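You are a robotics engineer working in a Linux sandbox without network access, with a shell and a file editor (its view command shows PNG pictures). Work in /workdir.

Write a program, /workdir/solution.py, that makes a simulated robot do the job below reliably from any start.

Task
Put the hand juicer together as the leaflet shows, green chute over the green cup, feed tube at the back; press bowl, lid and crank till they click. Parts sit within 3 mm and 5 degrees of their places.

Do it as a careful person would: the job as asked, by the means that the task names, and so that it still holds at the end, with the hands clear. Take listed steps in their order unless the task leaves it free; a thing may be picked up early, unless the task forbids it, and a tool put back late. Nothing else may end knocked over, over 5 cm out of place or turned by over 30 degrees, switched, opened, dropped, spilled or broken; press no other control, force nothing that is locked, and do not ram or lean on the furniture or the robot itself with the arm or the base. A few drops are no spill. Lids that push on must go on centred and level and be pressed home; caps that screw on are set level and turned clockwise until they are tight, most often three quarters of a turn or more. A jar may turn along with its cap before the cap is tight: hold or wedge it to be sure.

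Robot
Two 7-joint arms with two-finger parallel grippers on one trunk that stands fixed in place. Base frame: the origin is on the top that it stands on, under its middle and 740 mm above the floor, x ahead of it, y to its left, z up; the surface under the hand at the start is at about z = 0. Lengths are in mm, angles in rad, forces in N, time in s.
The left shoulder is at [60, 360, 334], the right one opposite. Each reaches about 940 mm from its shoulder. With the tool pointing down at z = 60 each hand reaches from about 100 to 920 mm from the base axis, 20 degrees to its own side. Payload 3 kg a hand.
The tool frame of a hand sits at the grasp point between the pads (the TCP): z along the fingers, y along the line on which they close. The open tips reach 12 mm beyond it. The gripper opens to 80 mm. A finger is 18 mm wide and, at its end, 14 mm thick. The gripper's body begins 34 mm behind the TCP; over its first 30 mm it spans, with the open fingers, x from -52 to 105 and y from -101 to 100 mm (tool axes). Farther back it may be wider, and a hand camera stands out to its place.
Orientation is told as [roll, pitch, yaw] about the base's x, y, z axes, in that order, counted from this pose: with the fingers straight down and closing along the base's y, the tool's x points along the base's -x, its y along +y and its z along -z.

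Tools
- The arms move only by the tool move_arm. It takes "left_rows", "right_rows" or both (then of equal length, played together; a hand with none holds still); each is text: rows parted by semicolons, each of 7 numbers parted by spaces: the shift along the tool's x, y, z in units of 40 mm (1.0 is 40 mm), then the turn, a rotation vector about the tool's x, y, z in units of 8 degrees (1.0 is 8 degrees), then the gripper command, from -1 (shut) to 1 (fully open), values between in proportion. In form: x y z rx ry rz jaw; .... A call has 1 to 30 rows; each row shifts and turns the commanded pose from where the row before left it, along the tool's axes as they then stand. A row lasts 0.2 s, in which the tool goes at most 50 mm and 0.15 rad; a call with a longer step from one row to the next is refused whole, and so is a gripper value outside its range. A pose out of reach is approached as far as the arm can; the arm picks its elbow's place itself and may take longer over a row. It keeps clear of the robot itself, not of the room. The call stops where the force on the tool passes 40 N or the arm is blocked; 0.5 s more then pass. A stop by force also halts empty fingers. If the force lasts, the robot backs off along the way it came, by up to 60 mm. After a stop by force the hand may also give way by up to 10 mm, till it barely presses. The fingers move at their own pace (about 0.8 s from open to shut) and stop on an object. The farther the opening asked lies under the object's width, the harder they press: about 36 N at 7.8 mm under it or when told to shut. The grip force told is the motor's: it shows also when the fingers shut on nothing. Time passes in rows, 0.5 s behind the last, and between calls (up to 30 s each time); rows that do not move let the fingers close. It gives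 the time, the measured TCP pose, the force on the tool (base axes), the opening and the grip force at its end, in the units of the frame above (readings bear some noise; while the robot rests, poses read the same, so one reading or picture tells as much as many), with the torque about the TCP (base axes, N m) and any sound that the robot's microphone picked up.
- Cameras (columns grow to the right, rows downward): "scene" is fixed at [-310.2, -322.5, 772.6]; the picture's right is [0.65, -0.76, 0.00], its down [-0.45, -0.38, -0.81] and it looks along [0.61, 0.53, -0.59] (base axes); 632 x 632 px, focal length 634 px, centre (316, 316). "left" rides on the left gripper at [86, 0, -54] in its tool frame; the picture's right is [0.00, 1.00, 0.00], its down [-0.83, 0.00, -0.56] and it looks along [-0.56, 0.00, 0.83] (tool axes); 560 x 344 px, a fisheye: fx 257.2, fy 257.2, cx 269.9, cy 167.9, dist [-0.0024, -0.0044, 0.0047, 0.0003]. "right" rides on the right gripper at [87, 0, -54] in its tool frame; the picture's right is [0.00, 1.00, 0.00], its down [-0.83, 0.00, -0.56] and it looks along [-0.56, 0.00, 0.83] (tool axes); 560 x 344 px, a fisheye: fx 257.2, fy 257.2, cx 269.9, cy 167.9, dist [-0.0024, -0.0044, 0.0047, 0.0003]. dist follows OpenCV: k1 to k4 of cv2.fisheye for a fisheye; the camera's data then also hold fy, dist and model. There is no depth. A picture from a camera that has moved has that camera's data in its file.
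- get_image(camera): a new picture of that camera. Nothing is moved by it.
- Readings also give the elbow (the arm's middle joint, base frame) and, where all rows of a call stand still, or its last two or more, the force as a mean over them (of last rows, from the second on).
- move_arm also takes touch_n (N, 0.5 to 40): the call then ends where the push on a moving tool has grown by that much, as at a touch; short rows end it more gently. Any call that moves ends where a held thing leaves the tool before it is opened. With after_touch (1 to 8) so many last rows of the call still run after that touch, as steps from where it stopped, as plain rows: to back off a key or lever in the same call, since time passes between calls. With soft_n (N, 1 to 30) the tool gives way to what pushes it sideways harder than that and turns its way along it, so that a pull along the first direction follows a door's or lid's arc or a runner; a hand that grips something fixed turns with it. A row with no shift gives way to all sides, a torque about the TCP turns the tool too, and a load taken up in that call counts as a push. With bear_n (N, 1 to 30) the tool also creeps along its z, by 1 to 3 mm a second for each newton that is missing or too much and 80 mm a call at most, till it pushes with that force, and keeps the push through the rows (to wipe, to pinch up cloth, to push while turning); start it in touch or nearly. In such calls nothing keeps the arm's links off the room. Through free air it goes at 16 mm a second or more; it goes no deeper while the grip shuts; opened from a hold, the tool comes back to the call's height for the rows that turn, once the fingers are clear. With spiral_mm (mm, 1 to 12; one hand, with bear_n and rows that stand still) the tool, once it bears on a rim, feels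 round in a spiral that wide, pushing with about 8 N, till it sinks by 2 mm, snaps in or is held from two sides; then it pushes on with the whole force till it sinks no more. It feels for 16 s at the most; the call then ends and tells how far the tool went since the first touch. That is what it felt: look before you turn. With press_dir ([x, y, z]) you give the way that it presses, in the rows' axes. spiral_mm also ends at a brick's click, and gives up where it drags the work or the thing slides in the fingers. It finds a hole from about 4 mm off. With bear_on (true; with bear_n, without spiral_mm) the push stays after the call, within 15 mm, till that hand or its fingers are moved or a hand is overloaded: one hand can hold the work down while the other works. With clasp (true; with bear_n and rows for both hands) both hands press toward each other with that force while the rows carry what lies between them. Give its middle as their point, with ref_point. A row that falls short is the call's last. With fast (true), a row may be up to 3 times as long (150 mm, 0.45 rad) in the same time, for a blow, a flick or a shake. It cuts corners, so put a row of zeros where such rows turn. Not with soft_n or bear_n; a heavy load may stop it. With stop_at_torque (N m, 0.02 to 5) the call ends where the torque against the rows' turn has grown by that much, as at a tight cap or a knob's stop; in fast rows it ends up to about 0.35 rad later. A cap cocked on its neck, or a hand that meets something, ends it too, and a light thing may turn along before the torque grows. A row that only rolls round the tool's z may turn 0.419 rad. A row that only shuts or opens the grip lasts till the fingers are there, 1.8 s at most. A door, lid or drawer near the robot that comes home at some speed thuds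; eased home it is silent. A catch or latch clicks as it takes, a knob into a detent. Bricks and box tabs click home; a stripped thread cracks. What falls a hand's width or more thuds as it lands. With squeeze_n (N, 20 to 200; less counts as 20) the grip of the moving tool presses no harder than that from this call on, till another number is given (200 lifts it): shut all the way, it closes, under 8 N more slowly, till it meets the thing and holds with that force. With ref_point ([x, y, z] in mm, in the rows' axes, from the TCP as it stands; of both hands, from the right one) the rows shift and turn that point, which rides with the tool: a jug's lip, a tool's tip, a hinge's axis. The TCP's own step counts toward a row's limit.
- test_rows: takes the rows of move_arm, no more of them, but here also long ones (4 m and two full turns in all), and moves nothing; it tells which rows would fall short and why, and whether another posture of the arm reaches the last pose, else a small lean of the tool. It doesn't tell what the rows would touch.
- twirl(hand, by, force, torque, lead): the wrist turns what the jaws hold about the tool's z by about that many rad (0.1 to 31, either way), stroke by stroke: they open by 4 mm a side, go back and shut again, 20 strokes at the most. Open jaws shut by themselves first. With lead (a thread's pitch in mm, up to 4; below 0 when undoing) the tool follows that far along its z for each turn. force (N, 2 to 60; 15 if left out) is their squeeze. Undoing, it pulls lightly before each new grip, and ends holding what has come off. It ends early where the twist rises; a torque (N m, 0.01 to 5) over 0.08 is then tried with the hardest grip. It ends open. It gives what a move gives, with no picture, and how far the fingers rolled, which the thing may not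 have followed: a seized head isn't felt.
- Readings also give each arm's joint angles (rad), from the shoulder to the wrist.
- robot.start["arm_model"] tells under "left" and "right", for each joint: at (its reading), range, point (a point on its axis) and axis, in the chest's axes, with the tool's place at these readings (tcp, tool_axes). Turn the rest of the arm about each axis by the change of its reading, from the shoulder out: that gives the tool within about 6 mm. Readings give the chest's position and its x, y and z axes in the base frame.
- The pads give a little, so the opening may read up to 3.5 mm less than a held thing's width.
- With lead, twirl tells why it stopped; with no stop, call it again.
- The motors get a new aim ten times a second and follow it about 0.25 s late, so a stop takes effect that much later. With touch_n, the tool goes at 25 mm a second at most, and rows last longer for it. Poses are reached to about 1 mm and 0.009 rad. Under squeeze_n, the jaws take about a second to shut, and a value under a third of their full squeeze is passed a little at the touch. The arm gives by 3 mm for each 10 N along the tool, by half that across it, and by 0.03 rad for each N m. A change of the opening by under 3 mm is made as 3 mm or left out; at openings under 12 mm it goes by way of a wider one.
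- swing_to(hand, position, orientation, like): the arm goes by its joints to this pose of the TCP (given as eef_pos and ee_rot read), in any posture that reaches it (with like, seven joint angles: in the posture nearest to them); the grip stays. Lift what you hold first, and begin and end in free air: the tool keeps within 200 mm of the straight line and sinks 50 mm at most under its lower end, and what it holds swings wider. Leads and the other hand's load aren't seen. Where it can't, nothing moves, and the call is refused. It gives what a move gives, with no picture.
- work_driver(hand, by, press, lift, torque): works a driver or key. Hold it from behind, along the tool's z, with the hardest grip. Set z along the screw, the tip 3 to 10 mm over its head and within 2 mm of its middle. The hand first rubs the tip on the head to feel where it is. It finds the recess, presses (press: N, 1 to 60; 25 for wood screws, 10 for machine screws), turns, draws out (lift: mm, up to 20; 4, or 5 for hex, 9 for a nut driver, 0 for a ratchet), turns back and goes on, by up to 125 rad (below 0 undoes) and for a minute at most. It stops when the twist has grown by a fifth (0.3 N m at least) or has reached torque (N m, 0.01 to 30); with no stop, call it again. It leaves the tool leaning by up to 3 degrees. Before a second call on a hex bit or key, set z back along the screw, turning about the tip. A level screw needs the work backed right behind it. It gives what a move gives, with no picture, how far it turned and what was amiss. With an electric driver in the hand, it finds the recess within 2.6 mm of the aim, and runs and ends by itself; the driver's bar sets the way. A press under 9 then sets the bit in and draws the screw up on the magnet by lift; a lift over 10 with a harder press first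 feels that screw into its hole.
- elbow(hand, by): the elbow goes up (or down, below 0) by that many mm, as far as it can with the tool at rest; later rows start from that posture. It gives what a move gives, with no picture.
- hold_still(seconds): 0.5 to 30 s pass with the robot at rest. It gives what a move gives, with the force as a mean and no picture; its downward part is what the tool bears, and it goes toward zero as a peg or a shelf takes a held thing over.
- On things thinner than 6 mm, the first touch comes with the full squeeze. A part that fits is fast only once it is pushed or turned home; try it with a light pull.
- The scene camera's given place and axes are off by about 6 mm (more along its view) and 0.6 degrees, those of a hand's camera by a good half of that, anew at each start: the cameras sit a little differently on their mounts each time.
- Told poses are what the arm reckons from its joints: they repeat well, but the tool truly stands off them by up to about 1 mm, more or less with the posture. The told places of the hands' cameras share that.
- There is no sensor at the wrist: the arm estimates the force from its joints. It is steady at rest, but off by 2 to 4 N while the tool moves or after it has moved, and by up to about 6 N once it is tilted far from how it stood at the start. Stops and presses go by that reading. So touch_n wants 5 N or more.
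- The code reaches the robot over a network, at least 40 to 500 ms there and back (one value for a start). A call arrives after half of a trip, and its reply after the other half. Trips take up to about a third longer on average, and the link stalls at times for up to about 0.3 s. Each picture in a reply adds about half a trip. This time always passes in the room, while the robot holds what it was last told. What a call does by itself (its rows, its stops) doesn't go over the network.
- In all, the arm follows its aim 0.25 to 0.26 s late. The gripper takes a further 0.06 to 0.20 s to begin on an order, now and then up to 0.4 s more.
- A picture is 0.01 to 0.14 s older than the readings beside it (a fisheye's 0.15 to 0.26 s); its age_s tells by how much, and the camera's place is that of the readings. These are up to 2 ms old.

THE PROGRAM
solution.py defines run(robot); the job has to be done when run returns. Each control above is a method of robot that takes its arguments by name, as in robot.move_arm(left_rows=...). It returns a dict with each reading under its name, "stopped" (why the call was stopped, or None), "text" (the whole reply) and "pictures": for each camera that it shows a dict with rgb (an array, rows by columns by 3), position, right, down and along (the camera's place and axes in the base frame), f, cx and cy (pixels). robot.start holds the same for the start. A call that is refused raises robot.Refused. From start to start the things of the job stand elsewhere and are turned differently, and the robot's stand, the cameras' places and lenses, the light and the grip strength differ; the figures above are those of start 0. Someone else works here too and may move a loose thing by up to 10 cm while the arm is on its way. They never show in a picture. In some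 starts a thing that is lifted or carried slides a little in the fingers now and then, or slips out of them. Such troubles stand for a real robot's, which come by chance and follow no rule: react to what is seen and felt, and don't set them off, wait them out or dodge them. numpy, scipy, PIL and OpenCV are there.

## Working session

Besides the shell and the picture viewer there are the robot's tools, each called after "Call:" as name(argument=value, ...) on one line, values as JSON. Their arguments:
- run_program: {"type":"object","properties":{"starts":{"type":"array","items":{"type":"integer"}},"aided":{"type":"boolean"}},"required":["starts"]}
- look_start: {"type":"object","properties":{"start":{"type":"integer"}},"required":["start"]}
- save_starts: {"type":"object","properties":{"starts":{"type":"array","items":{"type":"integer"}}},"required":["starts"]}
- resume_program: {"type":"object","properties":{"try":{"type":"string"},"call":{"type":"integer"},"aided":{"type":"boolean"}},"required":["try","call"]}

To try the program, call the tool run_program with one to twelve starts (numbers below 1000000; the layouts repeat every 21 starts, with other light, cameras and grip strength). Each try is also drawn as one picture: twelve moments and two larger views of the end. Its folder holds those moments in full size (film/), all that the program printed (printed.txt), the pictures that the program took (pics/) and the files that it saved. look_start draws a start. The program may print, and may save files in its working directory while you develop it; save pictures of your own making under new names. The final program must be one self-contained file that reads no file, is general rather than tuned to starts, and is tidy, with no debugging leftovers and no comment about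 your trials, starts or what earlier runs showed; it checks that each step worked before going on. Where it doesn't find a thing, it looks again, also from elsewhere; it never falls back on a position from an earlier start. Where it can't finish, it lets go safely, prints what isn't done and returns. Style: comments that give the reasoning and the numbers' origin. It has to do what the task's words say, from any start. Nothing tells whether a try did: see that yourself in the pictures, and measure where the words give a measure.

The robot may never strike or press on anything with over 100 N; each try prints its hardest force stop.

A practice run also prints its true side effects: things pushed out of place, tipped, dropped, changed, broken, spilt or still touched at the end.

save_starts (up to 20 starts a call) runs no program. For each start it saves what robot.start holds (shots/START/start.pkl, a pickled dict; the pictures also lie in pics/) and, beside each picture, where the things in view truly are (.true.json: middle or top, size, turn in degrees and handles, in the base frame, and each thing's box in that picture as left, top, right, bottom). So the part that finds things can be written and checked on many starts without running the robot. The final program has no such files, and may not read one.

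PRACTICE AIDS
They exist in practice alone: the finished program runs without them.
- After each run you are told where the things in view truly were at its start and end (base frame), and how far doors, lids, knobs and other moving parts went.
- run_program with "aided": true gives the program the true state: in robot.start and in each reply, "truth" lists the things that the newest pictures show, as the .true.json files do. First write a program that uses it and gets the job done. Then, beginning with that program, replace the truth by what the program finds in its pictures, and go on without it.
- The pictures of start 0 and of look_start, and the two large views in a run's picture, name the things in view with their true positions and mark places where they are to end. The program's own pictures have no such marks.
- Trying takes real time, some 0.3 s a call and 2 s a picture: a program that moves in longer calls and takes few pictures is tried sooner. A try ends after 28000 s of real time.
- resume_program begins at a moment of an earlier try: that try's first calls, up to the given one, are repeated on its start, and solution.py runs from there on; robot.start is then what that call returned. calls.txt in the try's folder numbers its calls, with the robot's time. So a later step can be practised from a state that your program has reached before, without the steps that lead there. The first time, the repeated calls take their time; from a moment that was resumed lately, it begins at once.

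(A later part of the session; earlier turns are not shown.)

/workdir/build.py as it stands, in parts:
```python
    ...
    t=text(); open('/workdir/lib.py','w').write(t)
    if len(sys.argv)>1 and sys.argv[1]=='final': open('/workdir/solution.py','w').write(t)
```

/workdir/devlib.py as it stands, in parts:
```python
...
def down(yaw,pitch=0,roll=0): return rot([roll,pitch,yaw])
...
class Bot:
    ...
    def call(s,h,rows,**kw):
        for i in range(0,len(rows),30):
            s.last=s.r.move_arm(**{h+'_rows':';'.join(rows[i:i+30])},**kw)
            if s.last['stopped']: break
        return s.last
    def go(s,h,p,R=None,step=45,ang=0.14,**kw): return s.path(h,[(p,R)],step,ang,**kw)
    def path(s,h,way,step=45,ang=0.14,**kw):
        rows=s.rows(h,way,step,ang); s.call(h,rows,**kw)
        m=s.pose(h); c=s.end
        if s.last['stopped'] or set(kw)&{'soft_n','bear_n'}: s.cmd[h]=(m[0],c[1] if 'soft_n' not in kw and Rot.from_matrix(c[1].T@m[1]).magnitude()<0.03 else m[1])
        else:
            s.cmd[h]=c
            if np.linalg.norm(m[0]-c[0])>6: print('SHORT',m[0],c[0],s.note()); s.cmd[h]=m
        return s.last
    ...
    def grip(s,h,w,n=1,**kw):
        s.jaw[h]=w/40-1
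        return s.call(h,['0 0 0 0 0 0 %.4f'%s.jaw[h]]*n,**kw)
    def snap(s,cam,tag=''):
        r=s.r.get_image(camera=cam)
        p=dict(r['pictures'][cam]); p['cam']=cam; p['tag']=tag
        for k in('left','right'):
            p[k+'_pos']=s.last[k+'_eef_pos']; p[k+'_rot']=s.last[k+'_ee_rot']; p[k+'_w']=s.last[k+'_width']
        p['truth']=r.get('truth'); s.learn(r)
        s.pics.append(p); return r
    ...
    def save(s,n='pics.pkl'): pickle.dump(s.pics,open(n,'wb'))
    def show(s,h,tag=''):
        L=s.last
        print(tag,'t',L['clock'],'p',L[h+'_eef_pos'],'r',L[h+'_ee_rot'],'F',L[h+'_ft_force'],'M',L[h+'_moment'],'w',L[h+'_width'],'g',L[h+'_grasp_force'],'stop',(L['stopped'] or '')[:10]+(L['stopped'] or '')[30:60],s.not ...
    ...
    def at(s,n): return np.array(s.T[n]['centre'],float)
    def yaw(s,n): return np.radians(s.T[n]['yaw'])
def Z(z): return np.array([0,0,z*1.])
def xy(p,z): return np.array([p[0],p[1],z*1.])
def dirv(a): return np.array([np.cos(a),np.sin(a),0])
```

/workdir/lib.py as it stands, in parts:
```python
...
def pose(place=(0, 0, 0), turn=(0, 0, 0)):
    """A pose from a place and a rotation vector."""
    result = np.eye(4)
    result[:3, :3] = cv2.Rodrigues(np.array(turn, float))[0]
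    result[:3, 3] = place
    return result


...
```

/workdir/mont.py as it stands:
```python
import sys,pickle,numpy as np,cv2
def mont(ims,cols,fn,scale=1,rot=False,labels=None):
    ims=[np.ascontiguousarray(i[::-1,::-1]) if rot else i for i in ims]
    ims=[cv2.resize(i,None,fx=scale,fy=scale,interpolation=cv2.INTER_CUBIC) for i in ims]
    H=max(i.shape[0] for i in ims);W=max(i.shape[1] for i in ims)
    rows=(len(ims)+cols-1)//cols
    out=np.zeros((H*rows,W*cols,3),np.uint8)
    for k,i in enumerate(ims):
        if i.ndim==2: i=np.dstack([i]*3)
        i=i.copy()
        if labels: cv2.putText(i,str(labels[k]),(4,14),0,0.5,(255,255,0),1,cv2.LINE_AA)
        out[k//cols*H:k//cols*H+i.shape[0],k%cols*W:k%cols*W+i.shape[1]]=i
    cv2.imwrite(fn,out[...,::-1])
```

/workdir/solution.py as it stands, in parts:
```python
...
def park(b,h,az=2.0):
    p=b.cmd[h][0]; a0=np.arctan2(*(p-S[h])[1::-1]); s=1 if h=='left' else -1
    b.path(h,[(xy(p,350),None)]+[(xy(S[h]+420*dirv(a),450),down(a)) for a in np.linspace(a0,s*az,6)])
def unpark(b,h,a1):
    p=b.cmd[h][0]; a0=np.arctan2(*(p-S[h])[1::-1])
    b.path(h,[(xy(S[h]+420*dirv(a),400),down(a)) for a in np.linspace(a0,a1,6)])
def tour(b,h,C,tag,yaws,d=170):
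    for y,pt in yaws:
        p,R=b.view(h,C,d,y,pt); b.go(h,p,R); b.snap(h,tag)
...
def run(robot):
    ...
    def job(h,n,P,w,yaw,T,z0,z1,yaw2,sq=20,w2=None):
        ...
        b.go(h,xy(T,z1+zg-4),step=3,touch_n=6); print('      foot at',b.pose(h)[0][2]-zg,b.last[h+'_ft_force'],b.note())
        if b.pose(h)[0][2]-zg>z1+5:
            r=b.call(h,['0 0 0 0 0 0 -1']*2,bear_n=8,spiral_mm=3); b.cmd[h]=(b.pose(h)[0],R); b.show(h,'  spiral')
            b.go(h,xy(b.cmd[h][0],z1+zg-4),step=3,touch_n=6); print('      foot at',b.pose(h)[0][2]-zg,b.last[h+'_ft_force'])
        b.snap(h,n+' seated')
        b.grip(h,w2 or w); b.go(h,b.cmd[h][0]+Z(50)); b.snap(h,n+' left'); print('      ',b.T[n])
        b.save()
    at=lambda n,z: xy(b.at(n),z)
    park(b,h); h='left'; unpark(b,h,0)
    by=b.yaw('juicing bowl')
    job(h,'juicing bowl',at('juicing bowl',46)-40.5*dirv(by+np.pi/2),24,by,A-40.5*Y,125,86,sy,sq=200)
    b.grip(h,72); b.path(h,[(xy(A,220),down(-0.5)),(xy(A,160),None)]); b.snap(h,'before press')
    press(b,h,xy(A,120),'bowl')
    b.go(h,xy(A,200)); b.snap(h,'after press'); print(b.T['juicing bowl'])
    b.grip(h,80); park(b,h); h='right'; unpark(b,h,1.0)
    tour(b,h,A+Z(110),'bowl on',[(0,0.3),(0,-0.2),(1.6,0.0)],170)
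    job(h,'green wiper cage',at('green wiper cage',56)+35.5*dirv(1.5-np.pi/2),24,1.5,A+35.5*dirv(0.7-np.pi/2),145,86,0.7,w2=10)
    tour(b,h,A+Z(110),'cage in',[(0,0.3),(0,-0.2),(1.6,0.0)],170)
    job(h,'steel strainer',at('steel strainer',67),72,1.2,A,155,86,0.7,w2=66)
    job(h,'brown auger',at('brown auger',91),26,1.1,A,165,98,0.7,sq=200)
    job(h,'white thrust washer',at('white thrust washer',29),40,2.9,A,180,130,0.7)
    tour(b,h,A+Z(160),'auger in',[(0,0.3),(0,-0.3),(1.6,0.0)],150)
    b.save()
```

Call:
resume_program(try="008_start11", call=70, aided=true)

```text
start 11: the program ran to its end; ended at 387 s after 135 calls; force stops 0; side effects: none; picture: runs/009_start11/film.png
truly, at the start (base frame, mm): juicer stand middle [355.0, 69.0, 58.0], turned -89.0 degrees; clear juice cup middle [347.0, -117.0, 26.0], turned 133.0 degrees; green pulp cup middle [330.0, -201.0, 26.0], turned 84.0 degrees; pip sieve middle [182.0, -161.0, 9.0], turned -79.0 degrees; orange sealing ring middle [483.0, 143.0, 20.0], turned -89.0 degrees; green wiper cage middle [106.0, 95.0, 26.0], turned 11.0 degrees; steel strainer middle [194.0, -18.0, 31.0], turned 119.0 degrees; brown auger middle [232.0, -92.0, 48.0], turned 179.0 degrees; white thrust washer middle [484.0, 68.0, 20.0], turned -89.0 degrees; green pusher middle [464.0, -188.0, 16.0], turned -104.0 degrees; juicing bowl middle [473.0, 304.0, 23.0], turned -98.0 degrees; juicer lid middle [337.0, 314.0, 26.0], turned -147.0 degrees; crank middle [229.0, 95.0, 9.0], turned 102.0 degrees; leaflet middle [651.0, 137.0, 133.0], turned -90.0 degrees; blue draining board middle [484.0, 28.0, 14.0], turned -89.0 degrees; large white ring middle [458.0, -278.0, 20.0], turned -90.0 degrees
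truly, at the end (base frame, mm): juicer stand middle [355.0, 69.0, 58.0], turned -89.0 degrees; clear juice cup middle [354.0, 154.0, 38.0], turned -176.0 degrees; green pulp cup middle [357.0, -17.0, 38.0], turned 152.0 degrees; pip sieve middle [182.0, -161.0, 9.0], turned -79.0 degrees; orange sealing ring middle [355.0, 69.0, 84.0], turned -49.0 degrees; green wiper cage middle [355.0, 69.0, 116.0], turned -39.0 degrees; steel strainer middle [354.0, 69.0, 121.0], turned 88.0 degrees; brown auger middle [355.0, 69.0, 146.0], turned 149.0 degrees; white thrust washer middle [355.0, 69.0, 150.0], turned 154.0 degrees; green pusher middle [464.0, -188.0, 16.0], turned -104.0 degrees; juicing bowl middle [355.0, 67.0, 109.0], turned -91.0 degrees; juicer lid middle [337.0, 314.0, 26.0], turned -147.0 degrees; crank middle [229.0, 95.0, 9.0], turned 102.0 degrees; blue draining board middle [484.0, 27.0, 14.0], turned -89.0 degrees; leaflet middle [651.0, 137.0, 133.0], turned -90.0 degrees; red valve middle [325.0, -278.0, 41.0], turned -90.0 degrees
  z 145.3 F [-2.0, 1.1, 8.2] {} 
   z 145.2 F [-2.6, 1.8, 11.1] {} 
   z 145.0 F [-3.5, 2.6, 13.6] {} 
   z 145.0 F [-4.3, 3.5, 16.6] {} 
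SHORT [355.7  69.5 144.8] [355.   70.  138.4] {}
   z 144.8 F [-4.8, 3.9, 18.7] {} 
   z 144.2 F [-3.5, 2.4, 20.0] {'heard': 'snap'} 
   z 144.2 F [-4.5, 3.9, 22.2] {} 
   z 144.1 F [-5.8, 4.7, 24.9] {} 
   z 144.1 F [-6.4, 5.5, 27.9] {} 
   z 144.1 F [-7.2, 6.2, 30.4] {} 
   z 144.1 F [-8.0, 7.0, 33.1] {} 
SHORT [355.5  69.9 144.1] [355.7  69.5 137.8] {}
   z 144.1 F [-8.3, 7.6, 35.3] {} 
SHORT [354.3  68.7 187.3] [355.  69. 200.] {}
{'name': 'juicing bowl', 'centre': [355.0, 67.0, 109.0], 'size': [144.0, 84.0, 46.0], 'yaw': -91.0, 'tilt': 0, 'foot_top_z': [86.0, 132.0]}
green wiper cage t 234.1 p [139.9, 94.5, 56.5] r [0.002, 0.004, 1.503] F [0.6, 0.5, 0.2] M [-0.13, 0.18, 0.08] w 2.9 g 17.6 stop  
      foot at 128.3 [1.5, -2.3, -0.2] {}
  spiral t 252.6 p [378.6, 40.7, 146.6] r [0.028, -0.002, 0.682] F [-1.1, 0.9, 2.4] M [-0.19, 0.08, -0.06] w 3.0 g 17.6 stop stopped in it sank and bears again, or i {'the right tool went since the first touch': [0.9, -1.4, -36.9]}
      foot at 90.1 [-1.8, 0.2, 1.3]
       {'name': 'green wiper cage', 'centre': [355.0, 69.0, 116.0], 'size': [76.0, 74.0, 52.0], 'yaw': -38.0, 'tilt': 0, 'foot_top_z': [90.0, 142.0]}
steel strainer t 280.0 p [193.9, -17.8, 66.9] r [0.002, -0.003, 1.201] F [-0.9, 2.8, 1.2] M [-0.25, 0.01, -0.03] w 56.5 g 17.4 stop  
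      foot at 90.0 [-0.6, -0.6, 1.1] {}
       {'name': 'steel strainer', 'centre': [355.0, 69.0, 121.0], 'size': [58.0, 57.0, 62.0], 'yaw': 91.0, 'tilt': 0, 'foot_top_z': [90.0, 152.0]}
brown auger t 309.2 p [231.1, -91.8, 91.5] r [-0.002, 0.0, 1.1] F [0.1, -1.4, -0.5] M [0.14, 0.01, -0.01] w 7.3 g 29.2 stop  
      foot at 97.69999999999999 [1.0, 0.4, 1.4] {}
       {'name': 'brown auger', 'centre': [355.0, 69.0, 146.0], 'size': [39.0, 39.0, 95.0], 'yaw': 156.0, 'tilt': 0, 'foot_top_z': [98.0, 193.0]}
white thrust washer t 340.6 p [483.8, 66.2, 29.0] r [0.0, 0.002, 2.903] F [0.3, 0.4, 0.2] M [-0.08, 0.16, 0.03] w 25.6 g 16.5 stop  
      foot at 135.3 [0.4, 0.4, -0.7] {}
  spiral t 371.8 p [356.1, 69.1, 164.6] r [-0.009, 0.0, 0.721] F [1.9, -1.0, 9.6] M [-0.19, 0.16, -0.02] w 25.3 g 16.5 stop  {'the right tool went since the first touch': [1.0, 0.4, 0.1]}
      foot at 135.7 [2.1, 0.4, 3.0]
       {'name': 'white thrust washer', 'centre': [355.0, 69.0, 150.0], 'size': [28.0, 28.0, 4.0], 'yaw': 154.0, 'tilt': 0, 'foot_top_z': [148.0, 153.0]}
```

```bash
cd /workdir; head -22 runs/009_start11/printed.txt | cut -c1-250; python3 - <<'EOF'
import pickle
from mont import mont
P=pickle.load(open('runs/009_start11/pics.pkl','rb'))
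for i,p in enumerate(P): print(i,p['tag'],end='; ')
sel=[p for p in P if p['tag'] in('juicing bowl near','juicing bowl hover','after press','bowl on','green wiper cage near','green wiper cage hover','cage in')]
mont([p['rgb'] for p in sel],3,'tmp/a.png',rot=True,labels=[p['tag'] for p in sel])
EOF
```

```text
juicing bowl t 149.3 p [432.5, 310.1, 45.7] r [0.0, 0.002, -1.709] F [0.3, 1.0, 0.4] M [-0.12, 0.08, 0.1] w 3.3 g 28.9 stop  
      foot at 87.39999999999999 [-0.3, 0.8, 1.6] {}
       {'name': 'juicing bowl', 'centre': [355.0, 67.0, 110.0], 'size': [144.0, 84.0, 46.0], 'yaw': -91.0, 'tilt': 0, 'foot_top_z': [87.0, 133.0]}
touch t 172.7 p [355.0, 70.0, 145.4] r [0.0, 0.0, -0.503] F [0.1, -0.7, 1.0] M [0.06, 0.07, -0.08] w 71.7 g 0.1 stop stopped inthe force on the tool changed  
   z 145.4 F [-0.1, -0.6, 2.5] {} 
   z 145.3 F [-0.8, 0.1, 5.6] {} 
   z 145.3 F [-2.0, 1.1, 8.2] {} 
   z 145.2 F [-2.6, 1.8, 11.1] {} 
   z 145.0 F [-3.5, 2.6, 13.6] {} 
   z 145.0 F [-4.3, 3.5, 16.6] {} 
SHORT [355.7  69.5 144.8] [355.   70.  138.4] {}
   z 144.8 F [-4.8, 3.9, 18.7] {} 
   z 144.2 F [-3.5, 2.4, 20.0] {'heard': 'snap'} 
   z 144.2 F [-4.5, 3.9, 22.2] {} 
   z 144.1 F [-5.8, 4.7, 24.9] {} 
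   z 144.1 F [-6.4, 5.5, 27.9] {} 
   z 144.1 F [-7.2, 6.2, 30.4] {} 
   z 144.1 F [-8.0, 7.0, 33.1] {} 
SHORT [355.5  69.9 144.1] [355.7  69.5 137.8] {}
   z 144.1 F [-8.3, 7.6, 35.3] {} 
SHORT [354.3  68.7 187.3] [355.  69. 200.] {}
{'name': 'juicing bowl', 'centre': [355.0, 67.0, 109.0], 'size': [144.0, 84.0, 46.0], 'yaw': -91.0, 'tilt': 0, 'foot_top_z': [86.0, 132.0]}
0 juicing bowl above; 1 juicing bowl near; 2 juicing bowl lifted; 3 juicing bowl hover; 4 juicing bowl seated; 5 juicing bowl left; 6 before press; 7 after press; 8 bowl on; 9 bowl on; 10 bowl on; 11 green wiper cage above; 12 green wiper cage near; 13 green wiper cage lifted; 14 green wiper cage hover; 15 green wiper cage seated; 16 green wiper cage left; 17 cage in; 18 cage in; 19 cage in; 20 steel strainer above; 21 steel strainer near; 22 steel strainer lifted; 23 steel strainer hover; 24 steel strainer seated; 25 steel strainer left; 26 brown auger above; 27 brown auger near; 28 brown auger lifted; 29 brown auger hover; 30 brown auger seated; 31 brown auger left; 32 white thrust washer above; 33 white thrust washer near; 34 white thrust washer lifted; 35 white thrust washer hover; 36 white thrust washer seated; 37 white thrust washer left; 38 auger in; 39 auger in; 40 auger in; 
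```

View /workdir/tmp/a.png

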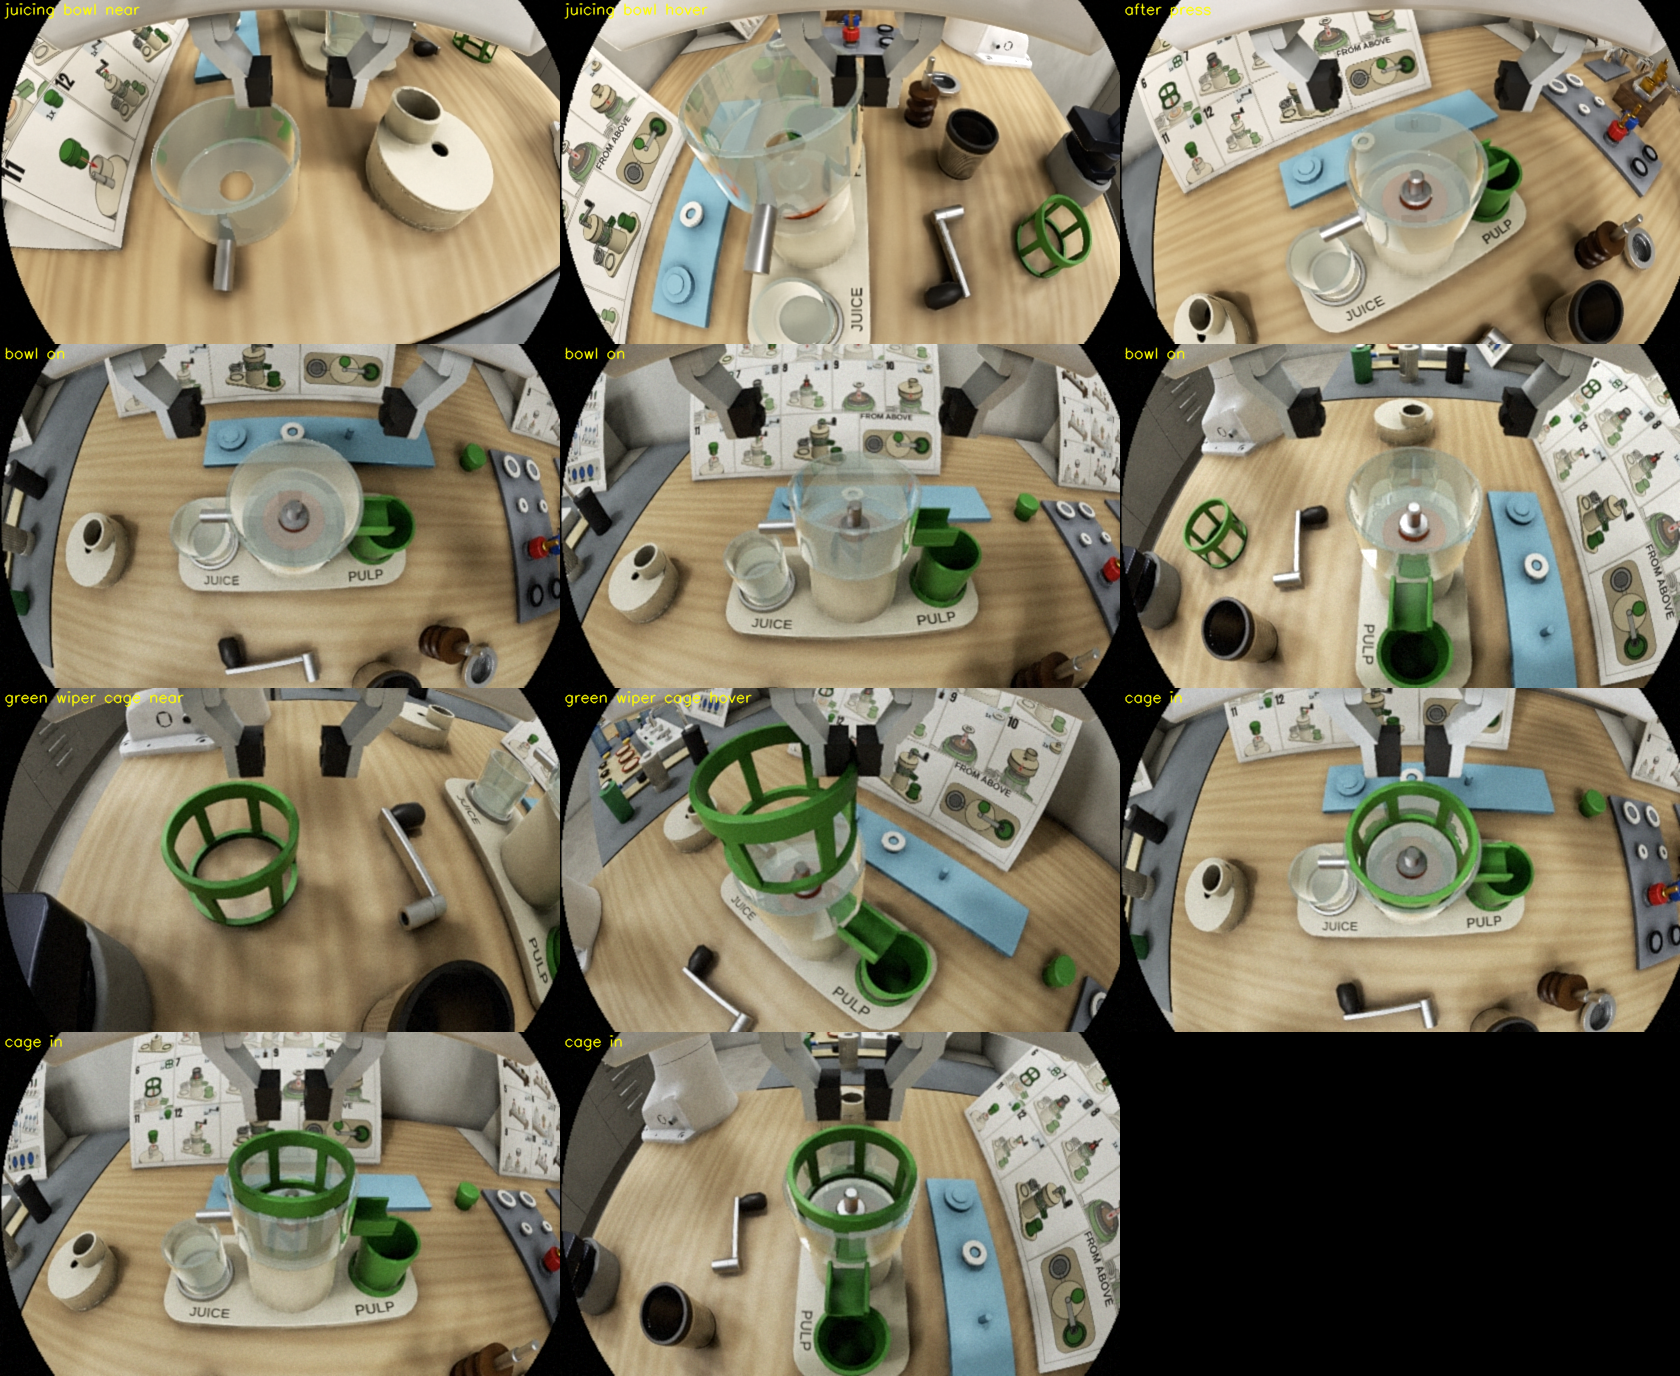

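```bash
cd /workdir; tail -2 runs/009_start11/calls.txt
python3 - <<'EOF'
s=open('solution.py').read()
i=s.index("    park(b,h); h='left'; unpark(b,h,0)")
s=s[:i]+'''    b.grip(h,80)
    ly=b.yaw('juicer lid')
    job(h,'juicer lid',at('juicer lid',48)+27*dirv(ly+np.pi/2),50,ly+np.pi,A+27*Y,200,124,sy+np.pi,sq=200)
    b.grip(h,50); b.path(h,[(xy(A,260),down(0.0)),(xy(A,215),None)]); b.snap(h,'before press')
    b.go(h,xy(A,150),step=3,touch_n=6); b.show(h,'touch')
    b.call(h,['0 0 0 0 0 0 0.25']*5,bear_n=28); b.show(h,'bear'); print(b.last['text']); b.cmd[h]=(b.pose(h)[0],down(0.0))
    b.go(h,xy(A,260)); b.snap(h,'after press'); print(b.T['juicer lid'])
    job(h,'green pusher',at('green pusher',32),50,0.3,A+27*Y,185,150,0.3)
    b.grip(h,80)
    tour(b,h,A+Z(170),'lid on',[(0,0.3),(0,-0.3),(1.6,0.0)],150)
    b.go(h,xy(b.cmd[h][0],330))
    tour(b,h,np.array([229,95,10.]),'crank',[(1.6,0.3),(1.2,0.5),(2.2,0.5),(1.6,0.0)],190)
    b.go(h,xy(b.cmd[h][0],330))
    b.save()
'''
open('solution.py','w').write(s)
EOF
```

```text
204 386.2 s move_arm
205 386.6 s get_image
```

Call:
resume_program(try="009_start11", call=204, aided=true)

```text
start 11: the program ran to its end; ended at 515 s after 63 calls; force stops 0; side effects: none; picture: runs/010_start11/film.png
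truly, at the start (base frame, mm): juicer stand middle [355.0, 69.0, 58.0], turned -89.0 degrees; clear juice cup middle [347.0, -117.0, 26.0], turned 133.0 degrees; green pulp cup middle [330.0, -201.0, 26.0], turned 84.0 degrees; pip sieve middle [182.0, -161.0, 9.0], turned -79.0 degrees; orange sealing ring middle [483.0, 143.0, 20.0], turned -89.0 degrees; green wiper cage middle [106.0, 95.0, 26.0], turned 11.0 degrees; steel strainer middle [194.0, -18.0, 31.0], turned 119.0 degrees; brown auger middle [232.0, -92.0, 48.0], turned 179.0 degrees; white thrust washer middle [484.0, 68.0, 20.0], turned -89.0 degrees; green pusher middle [464.0, -188.0, 16.0], turned -104.0 degrees; juicing bowl middle [473.0, 304.0, 23.0], turned -98.0 degrees; juicer lid middle [337.0, 314.0, 26.0], turned -147.0 degrees; crank middle [229.0, 95.0, 9.0], turned 102.0 degrees; leaflet middle [651.0, 137.0, 133.0], turned -90.0 degrees; blue draining board middle [484.0, 28.0, 14.0], turned -89.0 degrees; large white ring middle [458.0, -278.0, 20.0], turned -90.0 degrees
truly, at the end (base frame, mm): juicer stand middle [361.0, 48.0, 58.0], turned -85.0 degrees; clear juice cup middle [355.0, 134.0, 38.0], turned -173.0 degrees; green pulp cup middle [370.0, -39.0, 38.0], turned 156.0 degrees; pip sieve middle [182.0, -161.0, 9.0], turned -79.0 degrees; green wiper cage middle [361.0, 48.0, 116.0], turned -35.0 degrees; brown auger middle [361.0, 48.0, 146.0], turned 153.0 degrees; green pusher middle [389.0, 50.0, 178.0], turned -97.0 degrees; juicing bowl middle [361.0, 46.0, 109.0], turned -88.0 degrees; juicer lid middle [362.0, 48.0, 154.0], turned -86.0 degrees; crank middle [229.0, 95.0, 9.0], turned 102.0 degrees; blue draining board middle [484.0, 27.0, 14.0], turned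 -89.0 degrees
] w 36.6 g 28.6 stop  {'the right tool went since the first touch': [2.4, -0.1, 0.4]}
      foot at 156.20000000000002 [0.1, -0.5, -0.2]
       {'name': 'juicer lid', 'centre': [355.0, 69.0, 154.0], 'size': [92.0, 92.0, 52.0], 'yaw': -90.0, 'tilt': 0, 'foot_top_z': [128.0, 180.0]}
touch t 446.0 p [355.5, 68.2, 171.9] r [0.0, 0.0, 0.0] F [-0.1, 0.8, -0.1] M [-0.12, 0.11, -0.02] w 49.6 g 0.1 stop stopped in: the force on the tool change {'heard': 'snap'}
bear t 447.9 p [355.5, 68.3, 171.8] r [-0.002, 0.0, 0.0] F [-6.0, -9.4, 27.4] M [-0.21, 0.25, -0.01] w 49.6 g 0.1 stop  
clock: 447.9
left_eef_pos: [-115.4, 741.1, 449.9]
left_ee_rot: [0.0, 0.002, 1.998]
left_ft_force: [-1.1, -0.2, -0.8]
left_mean force: [-1.0, -0.32, -0.73]
left_moment: [-0.04, -0.03, 0.0]
left_width: 79.6
left_grasp_force: 0.1
left_joint angles: [-0.787, -0.817, -0.866, 2.178, -0.588, 1.569, 0.536]
left_elbow: [-121.0, 266.9, 589.0]
right_eef_pos: [355.5, 68.3, 171.8]
right_ee_rot: [-0.002, 0.0, 0.0]
right_ft_force: [-6.0, -9.4, 27.4]
right_mean force: [-5.42, -8.12, 24.23]
right_moment: [-0.21, 0.25, -0.01]
right_width: 49.6
right_grasp_force: 0.1
right_joint angles: [0.023, 0.281, 0.937, 2.309, -0.358, 0.696, 1.22]
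right_elbow: [193.0, -291.0, 624.0]
right joints allow a turn about the tool's z of: [0.873, -5.411]
chest position: [0.1, -0.0, 333.8]
chest axes: [[1.0, 0.0, 0.0004], [0.0, 1.0, 0.0001], [-0.0004, -0.0001, 1.0]]
SHORT [355.5  69.1 250. ] [355.  69. 260.] {}
{'name': 'juicer lid', 'centre': [355.0, 69.0, 154.0], 'size': [92.0, 92.0, 52.0], 'yaw': -90.0, 'tilt': 0, 'foot_top_z': [128.0, 180.0]}
green pusher t 461.5 p [463.6, -188.2, 31.7] r [0.0, 0.0, 0.302] F [-1.6, 0.8, 1.5] M [-0.08, -0.15, -0.07] w 35.1 g 18.5 stop  
      foot at 161.3 [-0.8, -1.1, 2.6] {}
  spiral t 484.8 p [385.4, 67.4, 192.8] r [0.002, -0.003, 0.345] F [-2.1, 1.6, 1.2] M [-0.03, 0.25, -0.03] w 35.1 g 18.2 stop stopped in it sank and bears again, or i {'the right tool went since the first touch': [3.2, -2.7, 0.0]}
      foot at 161.20000000000002 [-0.7, 1.3, 1.2]
       {'name': 'green pusher', 'centre': [385.0, 67.0, 178.0], 'size': [36.0, 36.0, 32.0], 'yaw': -102.0, 'tilt': 0, 'foot_top_z': [162.0, 194.0]}
SHORT [225.6 121.9 110. ] [210.265 120.739 110.549] {'right hand out of reach, approached as far as the arm can': 'row 5 (row 5: the arm would meet the other arm; short by 3.0 mm and 0.105 rad)'}
SHORT [227.4  79.6 117.2] [229.592  74.741 113.503] {}
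SHORT [233.6  73.4 327.3] [227.4  79.6 330. ] {}
```

```bash
cd /workdir; head -5 runs/010_start11/printed.txt | cut -c1-250; python3 - <<'EOF'
import pickle
from mont import mont
P=pickle.load(open('runs/010_start11/pics.pkl','rb'))
for i,p in enumerate(P): print(i,p['tag'],end='; ')
sel=[p for p in P if p['tag'] in('juicer lid hover','juicer lid left','green pusher hover','green pusher left','lid on','crank')]
P=pickle.load(open('runs/009_start11/pics.pkl','rb'))
sel=[P[39]]+sel
mont([p['rgb'] for p in sel],3,'tmp/a.png',rot=True,labels=[p['tag'] for p in sel])
EOF
cat runs/010_start11/calls.txt | tail -22
```

```text
juicer lid t 401.6 p [352.6, 291.5, 49.1] r [0.004, 0.002, 0.574] F [0.2, 0.5, -0.1] M [0.04, 0.13, 0.1] w 36.6 g 28.9 stop  
      foot at 156.1 [0.9, -0.2, 1.5] {}
  spiral t 430.9 p [384.9, 69.6, 205.5] r [0.0, -0.005, 1.592] F [-0.1, 1.0, 3.1] M [-0.19, 0.51, -0.05] w 36.6 g 28.6 stop  {'the right tool went since the first touch': [2.4, -0.1, 0.4]}
      foot at 156.20000000000002 [0.1, -0.5, -0.2]
       {'name': 'juicer lid', 'centre': [355.0, 69.0, 154.0], 'size': [92.0, 92.0, 52.0], 'yaw': -90.0, 'tilt': 0, 'foot_top_z': [128.0, 180.0]}
0 juicer lid above; 1 juicer lid near; 2 juicer lid lifted; 3 juicer lid hover; 4 juicer lid seated; 5 juicer lid left; 6 before press; 7 after press; 8 green pusher above; 9 green pusher near; 10 green pusher lifted; 11 green pusher hover; 12 green pusher seated; 13 green pusher left; 14 lid on; 15 lid on; 16 lid on; 17 crank; 18 crank; 19 crank; 20 crank; 246 486.2 s move_arm
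247 486.6 s get_image
248 488.1 s move_arm
249 489.4 s move_arm
250 489.9 s get_image
251 491.7 s move_arm
252 493.5 s move_arm
253 493.9 s get_image
254 496.1 s move_arm
255 496.6 s get_image
256 500.1 s move_arm
257 500.6 s get_image
258 502.1 s move_arm
259 504.5 s move_arm
260 504.9 s get_image
261 506.8 s move_arm
262 507.2 s get_image
263 509.4 s move_arm
264 509.9 s get_image
265 511.9 s move_arm
266 512.3 s get_image
267 514.5 s move_arm
```

View /workdir/tmp/a.png

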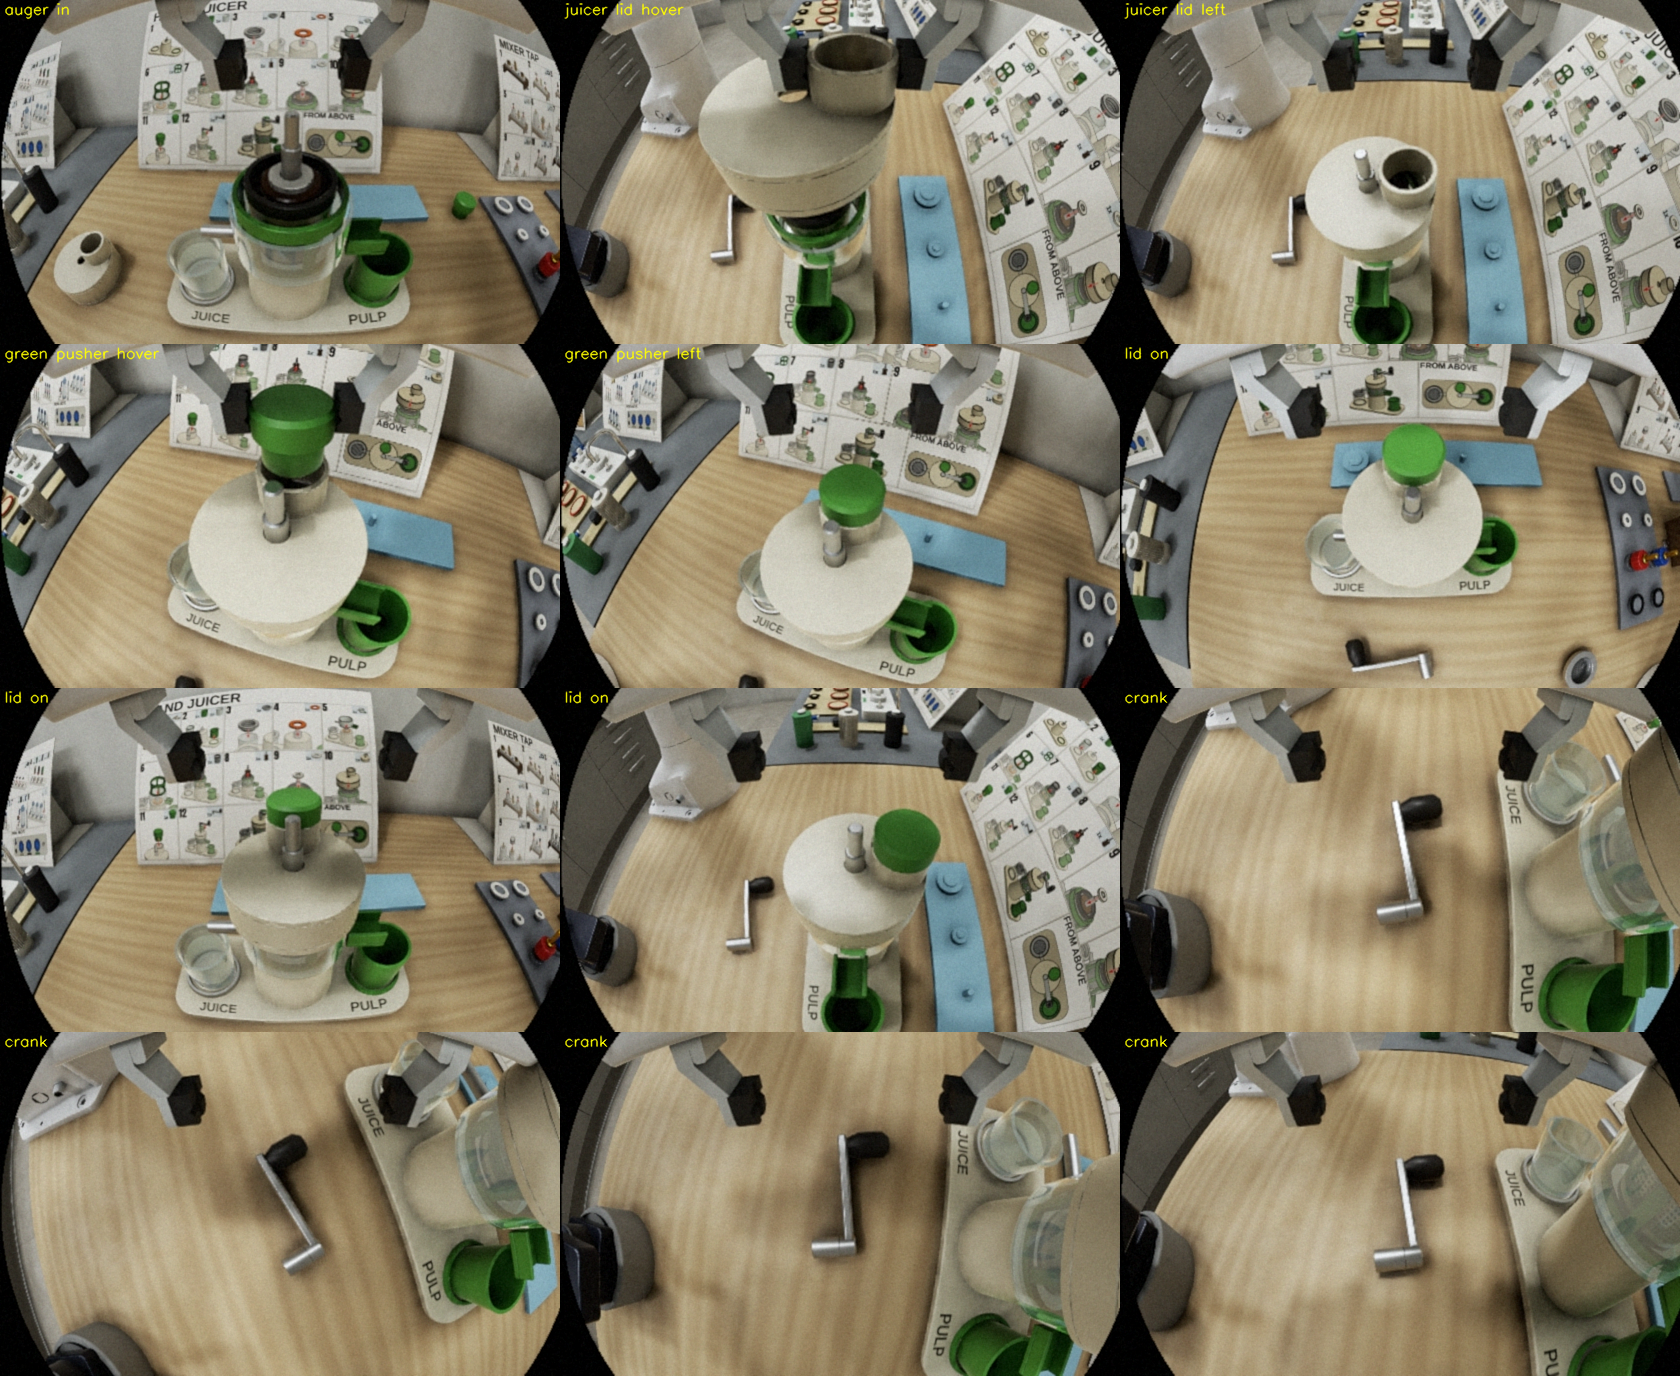

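```bash
cd /workdir
cat vis.py; cat rz.py; sed -n 1,40p tmp/dims.py
```

```text
import numpy as np, cv2, pickle
from scipy.spatial.transform import Rotation as Rot
from scipy.optimize import least_squares
from devlib import rot
class Cam:
    def __init__(s,p,fix=None):
        s.rgb=p['rgb']; s.pos=np.array(p['position'],float); s.R=np.array([p['right'],p['down'],p['along']]).T
        u,_,vt=np.linalg.svd(s.R); s.R=u@vt
        s.f=p['f']; s.c=np.array([p['cx'],p['cy']]); s.k=np.array(p['dist']) if 'dist' in p else None
        if fix is not None:
            s.pos=s.pos+s.R@fix[:3]; s.R=s.R@Rot.from_rotvec(fix[3:6]).as_matrix()
            if len(fix)>6: s.f=s.f*(1+fix[6])
            if len(fix)>7: s.k=s.k+np.array([fix[7],0,0,0])
    def proj(s,P):
        q=(np.asarray(P,float)-s.pos)@s.R
        if s.k is None: return s.c+s.f*q[...,:2]/q[...,2:]
        r=np.hypot(q[...,0],q[...,1])+1e-9; t=np.arctan2(r,q[...,2]); t2=t*t; k=s.k
        d=t*(1+t2*(k[0]+t2*(k[1]+t2*(k[2]+t2*k[3]))))
        return s.c+q[...,:2]*(s.f*d/r)[...,None]
    def ray(s,uv):
        m=(np.asarray(uv,float)-s.c)/s.f
        if s.k is None: q=np.concatenate([m,np.ones_like(m[...,:1])],-1)
        else:
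            d=np.linalg.norm(m,axis=-1)+1e-9; t=d.copy(); k=s.k
            for _ in range(5):
                t2=t*t; t=d/(1+t2*(k[0]+t2*(k[1]+t2*(k[2]+t2*k[3]))))
            q=np.concatenate([m*(np.sin(t)/d)[...,None],np.cos(t)[...,None]],-1)
        q=q@s.R.T
        return q/np.linalg.norm(q,axis=-1,keepdims=True)
    def onz(s,uv,z):
        r=s.ray(uv); return s.pos+r*((z-s.pos[2])/r[...,2:])
def matches(P):
    sift=cv2.SIFT_create(contrastThreshold=0.02)
    F=[]
    for p in P:
        g=cv2.cvtColor(p['rgb'],cv2.COLOR_RGB2GRAY); m=np.full(g.shape,255,np.uint8)
        m[228:,70:205]=0; m[228:,350:490]=0; m[315:]=0
        yy,xx=np.mgrid[:344,:560]; m[np.hypot(xx-280,yy-168)>270]=0
        k,d=sift.detectAndCompute(g,m); F.append((np.array([x.pt for x in k])-0.25,d))
    C=[Cam(p) for p in P]; M=[]
    bf=cv2.BFMatcher()
    for i in range(len(P)):
        for j in range(i):
            mm=[a for a,b in bf.knnMatch(F[i][1],F[j][1],k=2) if a.distance<0.75*b.distance]
            if len(mm)<8 or np.linalg.norm(C[i].pos-C[j].pos)<20: continue
            a=F[i][0][[m.queryIdx for m in mm]]; b=F[j][0][[m.trainIdx for m in mm]]
            e,d1,d2=epi(C[i],C[j],a,b)
            ok=(abs(e)<8)&(d1>50)&(d2>50)&(d1<700)&(d2<700)
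            if ok.sum()>=8: M.append((i,j,a[ok],b[ok]))
    return M
def epi(A,B,a,b):
    u=A.ray(a); v=B.ray(b); w=B.pos-A.pos; n=np.cross(u,v); nn=(n*n).sum(1)
    d1=(np.cross(w,v)*n).sum(1)/nn; d2=(np.cross(w,u)*n).sum(1)/nn
    return (n@w)/np.sqrt(nn)/np.hypot(d1,d2)*257,d1,d2
def ba(P,lens=False,per=True,M=None,sp=0.4,sr=0.001):
    M=M or matches(P); n=len(P); nf=8 if lens else 6
    def cams(x):
        out=[]
        for i,p in enumerate(P):
            f=x[:nf].copy()
            if per: f[:6]+=x[nf+6*i:nf+6*i+6]
            out.append(Cam(p,f))
        return out
    def res(x):
        C=cams(x); r=np.concatenate([epi(C[i],C[j],a,b)[0] for i,j,a,b in M])/0.4
        r=np.sign(r)*np.sqrt(np.log1p(r*r))
        pr=[x[:6]/np.array([3,3,3,.006,.006,.006])]
        if per: pr.append((x[nf:].reshape(-1,6)/np.array([sp]*3+[sr]*3)).ravel())
        return np.concatenate([r]+pr)
    x=np.zeros(nf+(6*n if per else 0))
    sc=np.array([1,1,1,.003,.003,.003,.003,.003][:nf]+([1,1,1,.003,.003,.003]*n if per else []))
    o=least_squares(res,x,x_scale=sc,max_nfev=25)
    C=cams(o.x); r=np.concatenate([epi(C[i],C[j],a,b)[0] for i,j,a,b in M])
    cov=np.linalg.inv(o.jac.T@o.jac)
    print('n',len(r),'med',np.median(abs(r)).round(3),'fix',o.x[:nf].round(4),'sd',np.sqrt(np.diag(cov))[:nf].round(4))
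    return o.x,C
from vis import *
from mont import mont
def feat(rgb):
    f=rgb.astype(np.float32); f=np.log(f+12)
    return cv2.GaussianBlur(f,(0,0),0.6)
def rzmap(C,xy,rs,zs,n=120):
    a=np.linspace(0,2*np.pi,n,endpoint=False); o=np.stack([np.cos(a),np.sin(a),0*a],-1); t=np.stack([-np.sin(a),np.cos(a),0*a],-1)
    R,Zz=np.meshgrid(rs,zs); P=R[...,None,None]*o+Zz[...,None,None]*np.array([0,0,1.])+np.array([xy[0],xy[1],0])
    tot=0
    for c in C:
        f=feat(c.rgb); gx=cv2.Sobel(f,cv2.CV_32F,1,0,ksize=1)/2; gy=cv2.Sobel(f,cv2.CV_32F,0,1,ksize=1)/2
        uv=c.proj(P); d=c.proj(P+t*0.5)-uv; d/=np.linalg.norm(d,axis=-1,keepdims=True)
        m=uv.reshape(-1,n,2).astype(np.float32); d=d.reshape(-1,n,2)
        X=np.concatenate([cv2.remap(gx,m[i:i+30000],None,cv2.INTER_CUBIC) for i in range(0,len(m),30000)]); Y=np.concatenate([cv2.remap(gy,m[i:i+30000],None,cv2.INTER_CUBIC) for i in range(0,len(m),30000)])
        gn=np.linalg.norm(X*d[...,1:]-Y*d[...,:1],axis=-1); gt=np.linalg.norm(X*d[...,:1]+Y*d[...,1:],axis=-1)
        tot=tot+np.sqrt(np.maximum(gn-2*gt,0)).mean(1).reshape(R.shape)
    return tot/len(C)
import sys; sys.path.insert(0,'/workdir')
from rz import *
from scipy.optimize import minimize
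from scipy import ndimage
np.set_printoptions(suppress=True,linewidth=200,precision=2)
fix=np.array([3.275,3.577,-3.76,-0.0035,0.0064,-0.0023])
P7=pickle.load(open('runs/007_start5/pics.pkl','rb'))
P6=pickle.load(open('runs/006_start5/pics.pkl','rb'))
def views(n,Ps=(P7,P6),tags=('above','near','at')): return [p for P in Ps for p in P if p['cam']=='right' and p['tag'] in [n+' '+t for t in tags] and p['right_pos'][2]<200]
st=P7[:7]
X=np.array([np.cos(np.radians(-89)),np.sin(np.radians(-89))])
jobs=[('stand',st,(351,78),38,82,45,0,122),('pulp ring',st,np.array((351,78))+84*X,31,16,40,5,22),('juice ring',st,np.array((351,78))-84*X,31,16,40,5,22),
('green',views('green pulp cup')+st[:3],(452,-195),27,52,32,-3,58),('clear',views('clear juice cup')+st[:2],(361,-99),27,52,32,-3,58),('sieve',views('pip sieve')+st[3:],(168,39),28.5,18,32,-3,24),
('ring',views('orange sealing ring')+st[:3],(491,167),24,22,30,5,28),('washer',views('white thrust washer')+st[:3],(483,92),14,22.5,20,5,28),('strainer',views('steel strainer')+st[2:],(225,150),29,62,34,-3,68),
('auger',views('brown auger')+st[2:],(253,54),19.5,50,24,-3,100),('lid',views('juicer lid')+st[2:5],(348,327),46,32,50,-3,58),('tube',views('juicer lid')+st[2:5],(372,337),18.5,52,24,25,58),('pusher',views('green pusher')+st[3:],(176,-52),18,31,24,-3,38)]
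ims=[];L=[]
for n,V,xy,r,z,rm,z0,z1 in jobs:
    C=[Cam(p,fix) for p in V]
    best=max(((rzmap(C,(xy[0]+dx,xy[1]+dy),np.arange(r-2,r+2.1,1),np.arange(z-3,z+3.1,1),48).max(),dx,dy) for dx in (-1,0,1) for dy in (-1,0,1)))
    xy=np.array(xy)+best[1:]
    o=minimize(lambda q:-rzmap(C,q,np.arange(r-2,r+2.1,.33),np.arange(z-3,z+3.1,.5),48).max(),xy,method='Nelder-Mead',options=dict(xatol=.05,fatol=1,initial_simplex=xy+np.array([[0,0],[.5,0],[0,.5]])))
    rs=np.arange(1,rm,0.25); zs=np.arange(z0,z1,0.25); m=rzmap(C,o.x,rs,zs,60); m=ndimage.gaussian_filter(m,0.8)
    pk=np.argwhere((m==ndimage.maximum_filter(m,(13,5)))); pk=sorted(pk,key=lambda p:-m[tuple(p)])[:9]
    print(n,len(V),o.x,' '.join('(r%.2f z%.2f %.2f)'%(rs[j],zs[i],m[i,j]) for i,j in pk))
    ims.append(np.clip(m[::-1]/m.max()*255,0,255).astype(np.uint8)); L.append(n)
H=max(i.shape[0] for i in ims)
out=np.hstack([np.pad(i,((H-i.shape[0],0),(0,6))) for i in ims]); cv2.imwrite('tmp/a.png',out)
```

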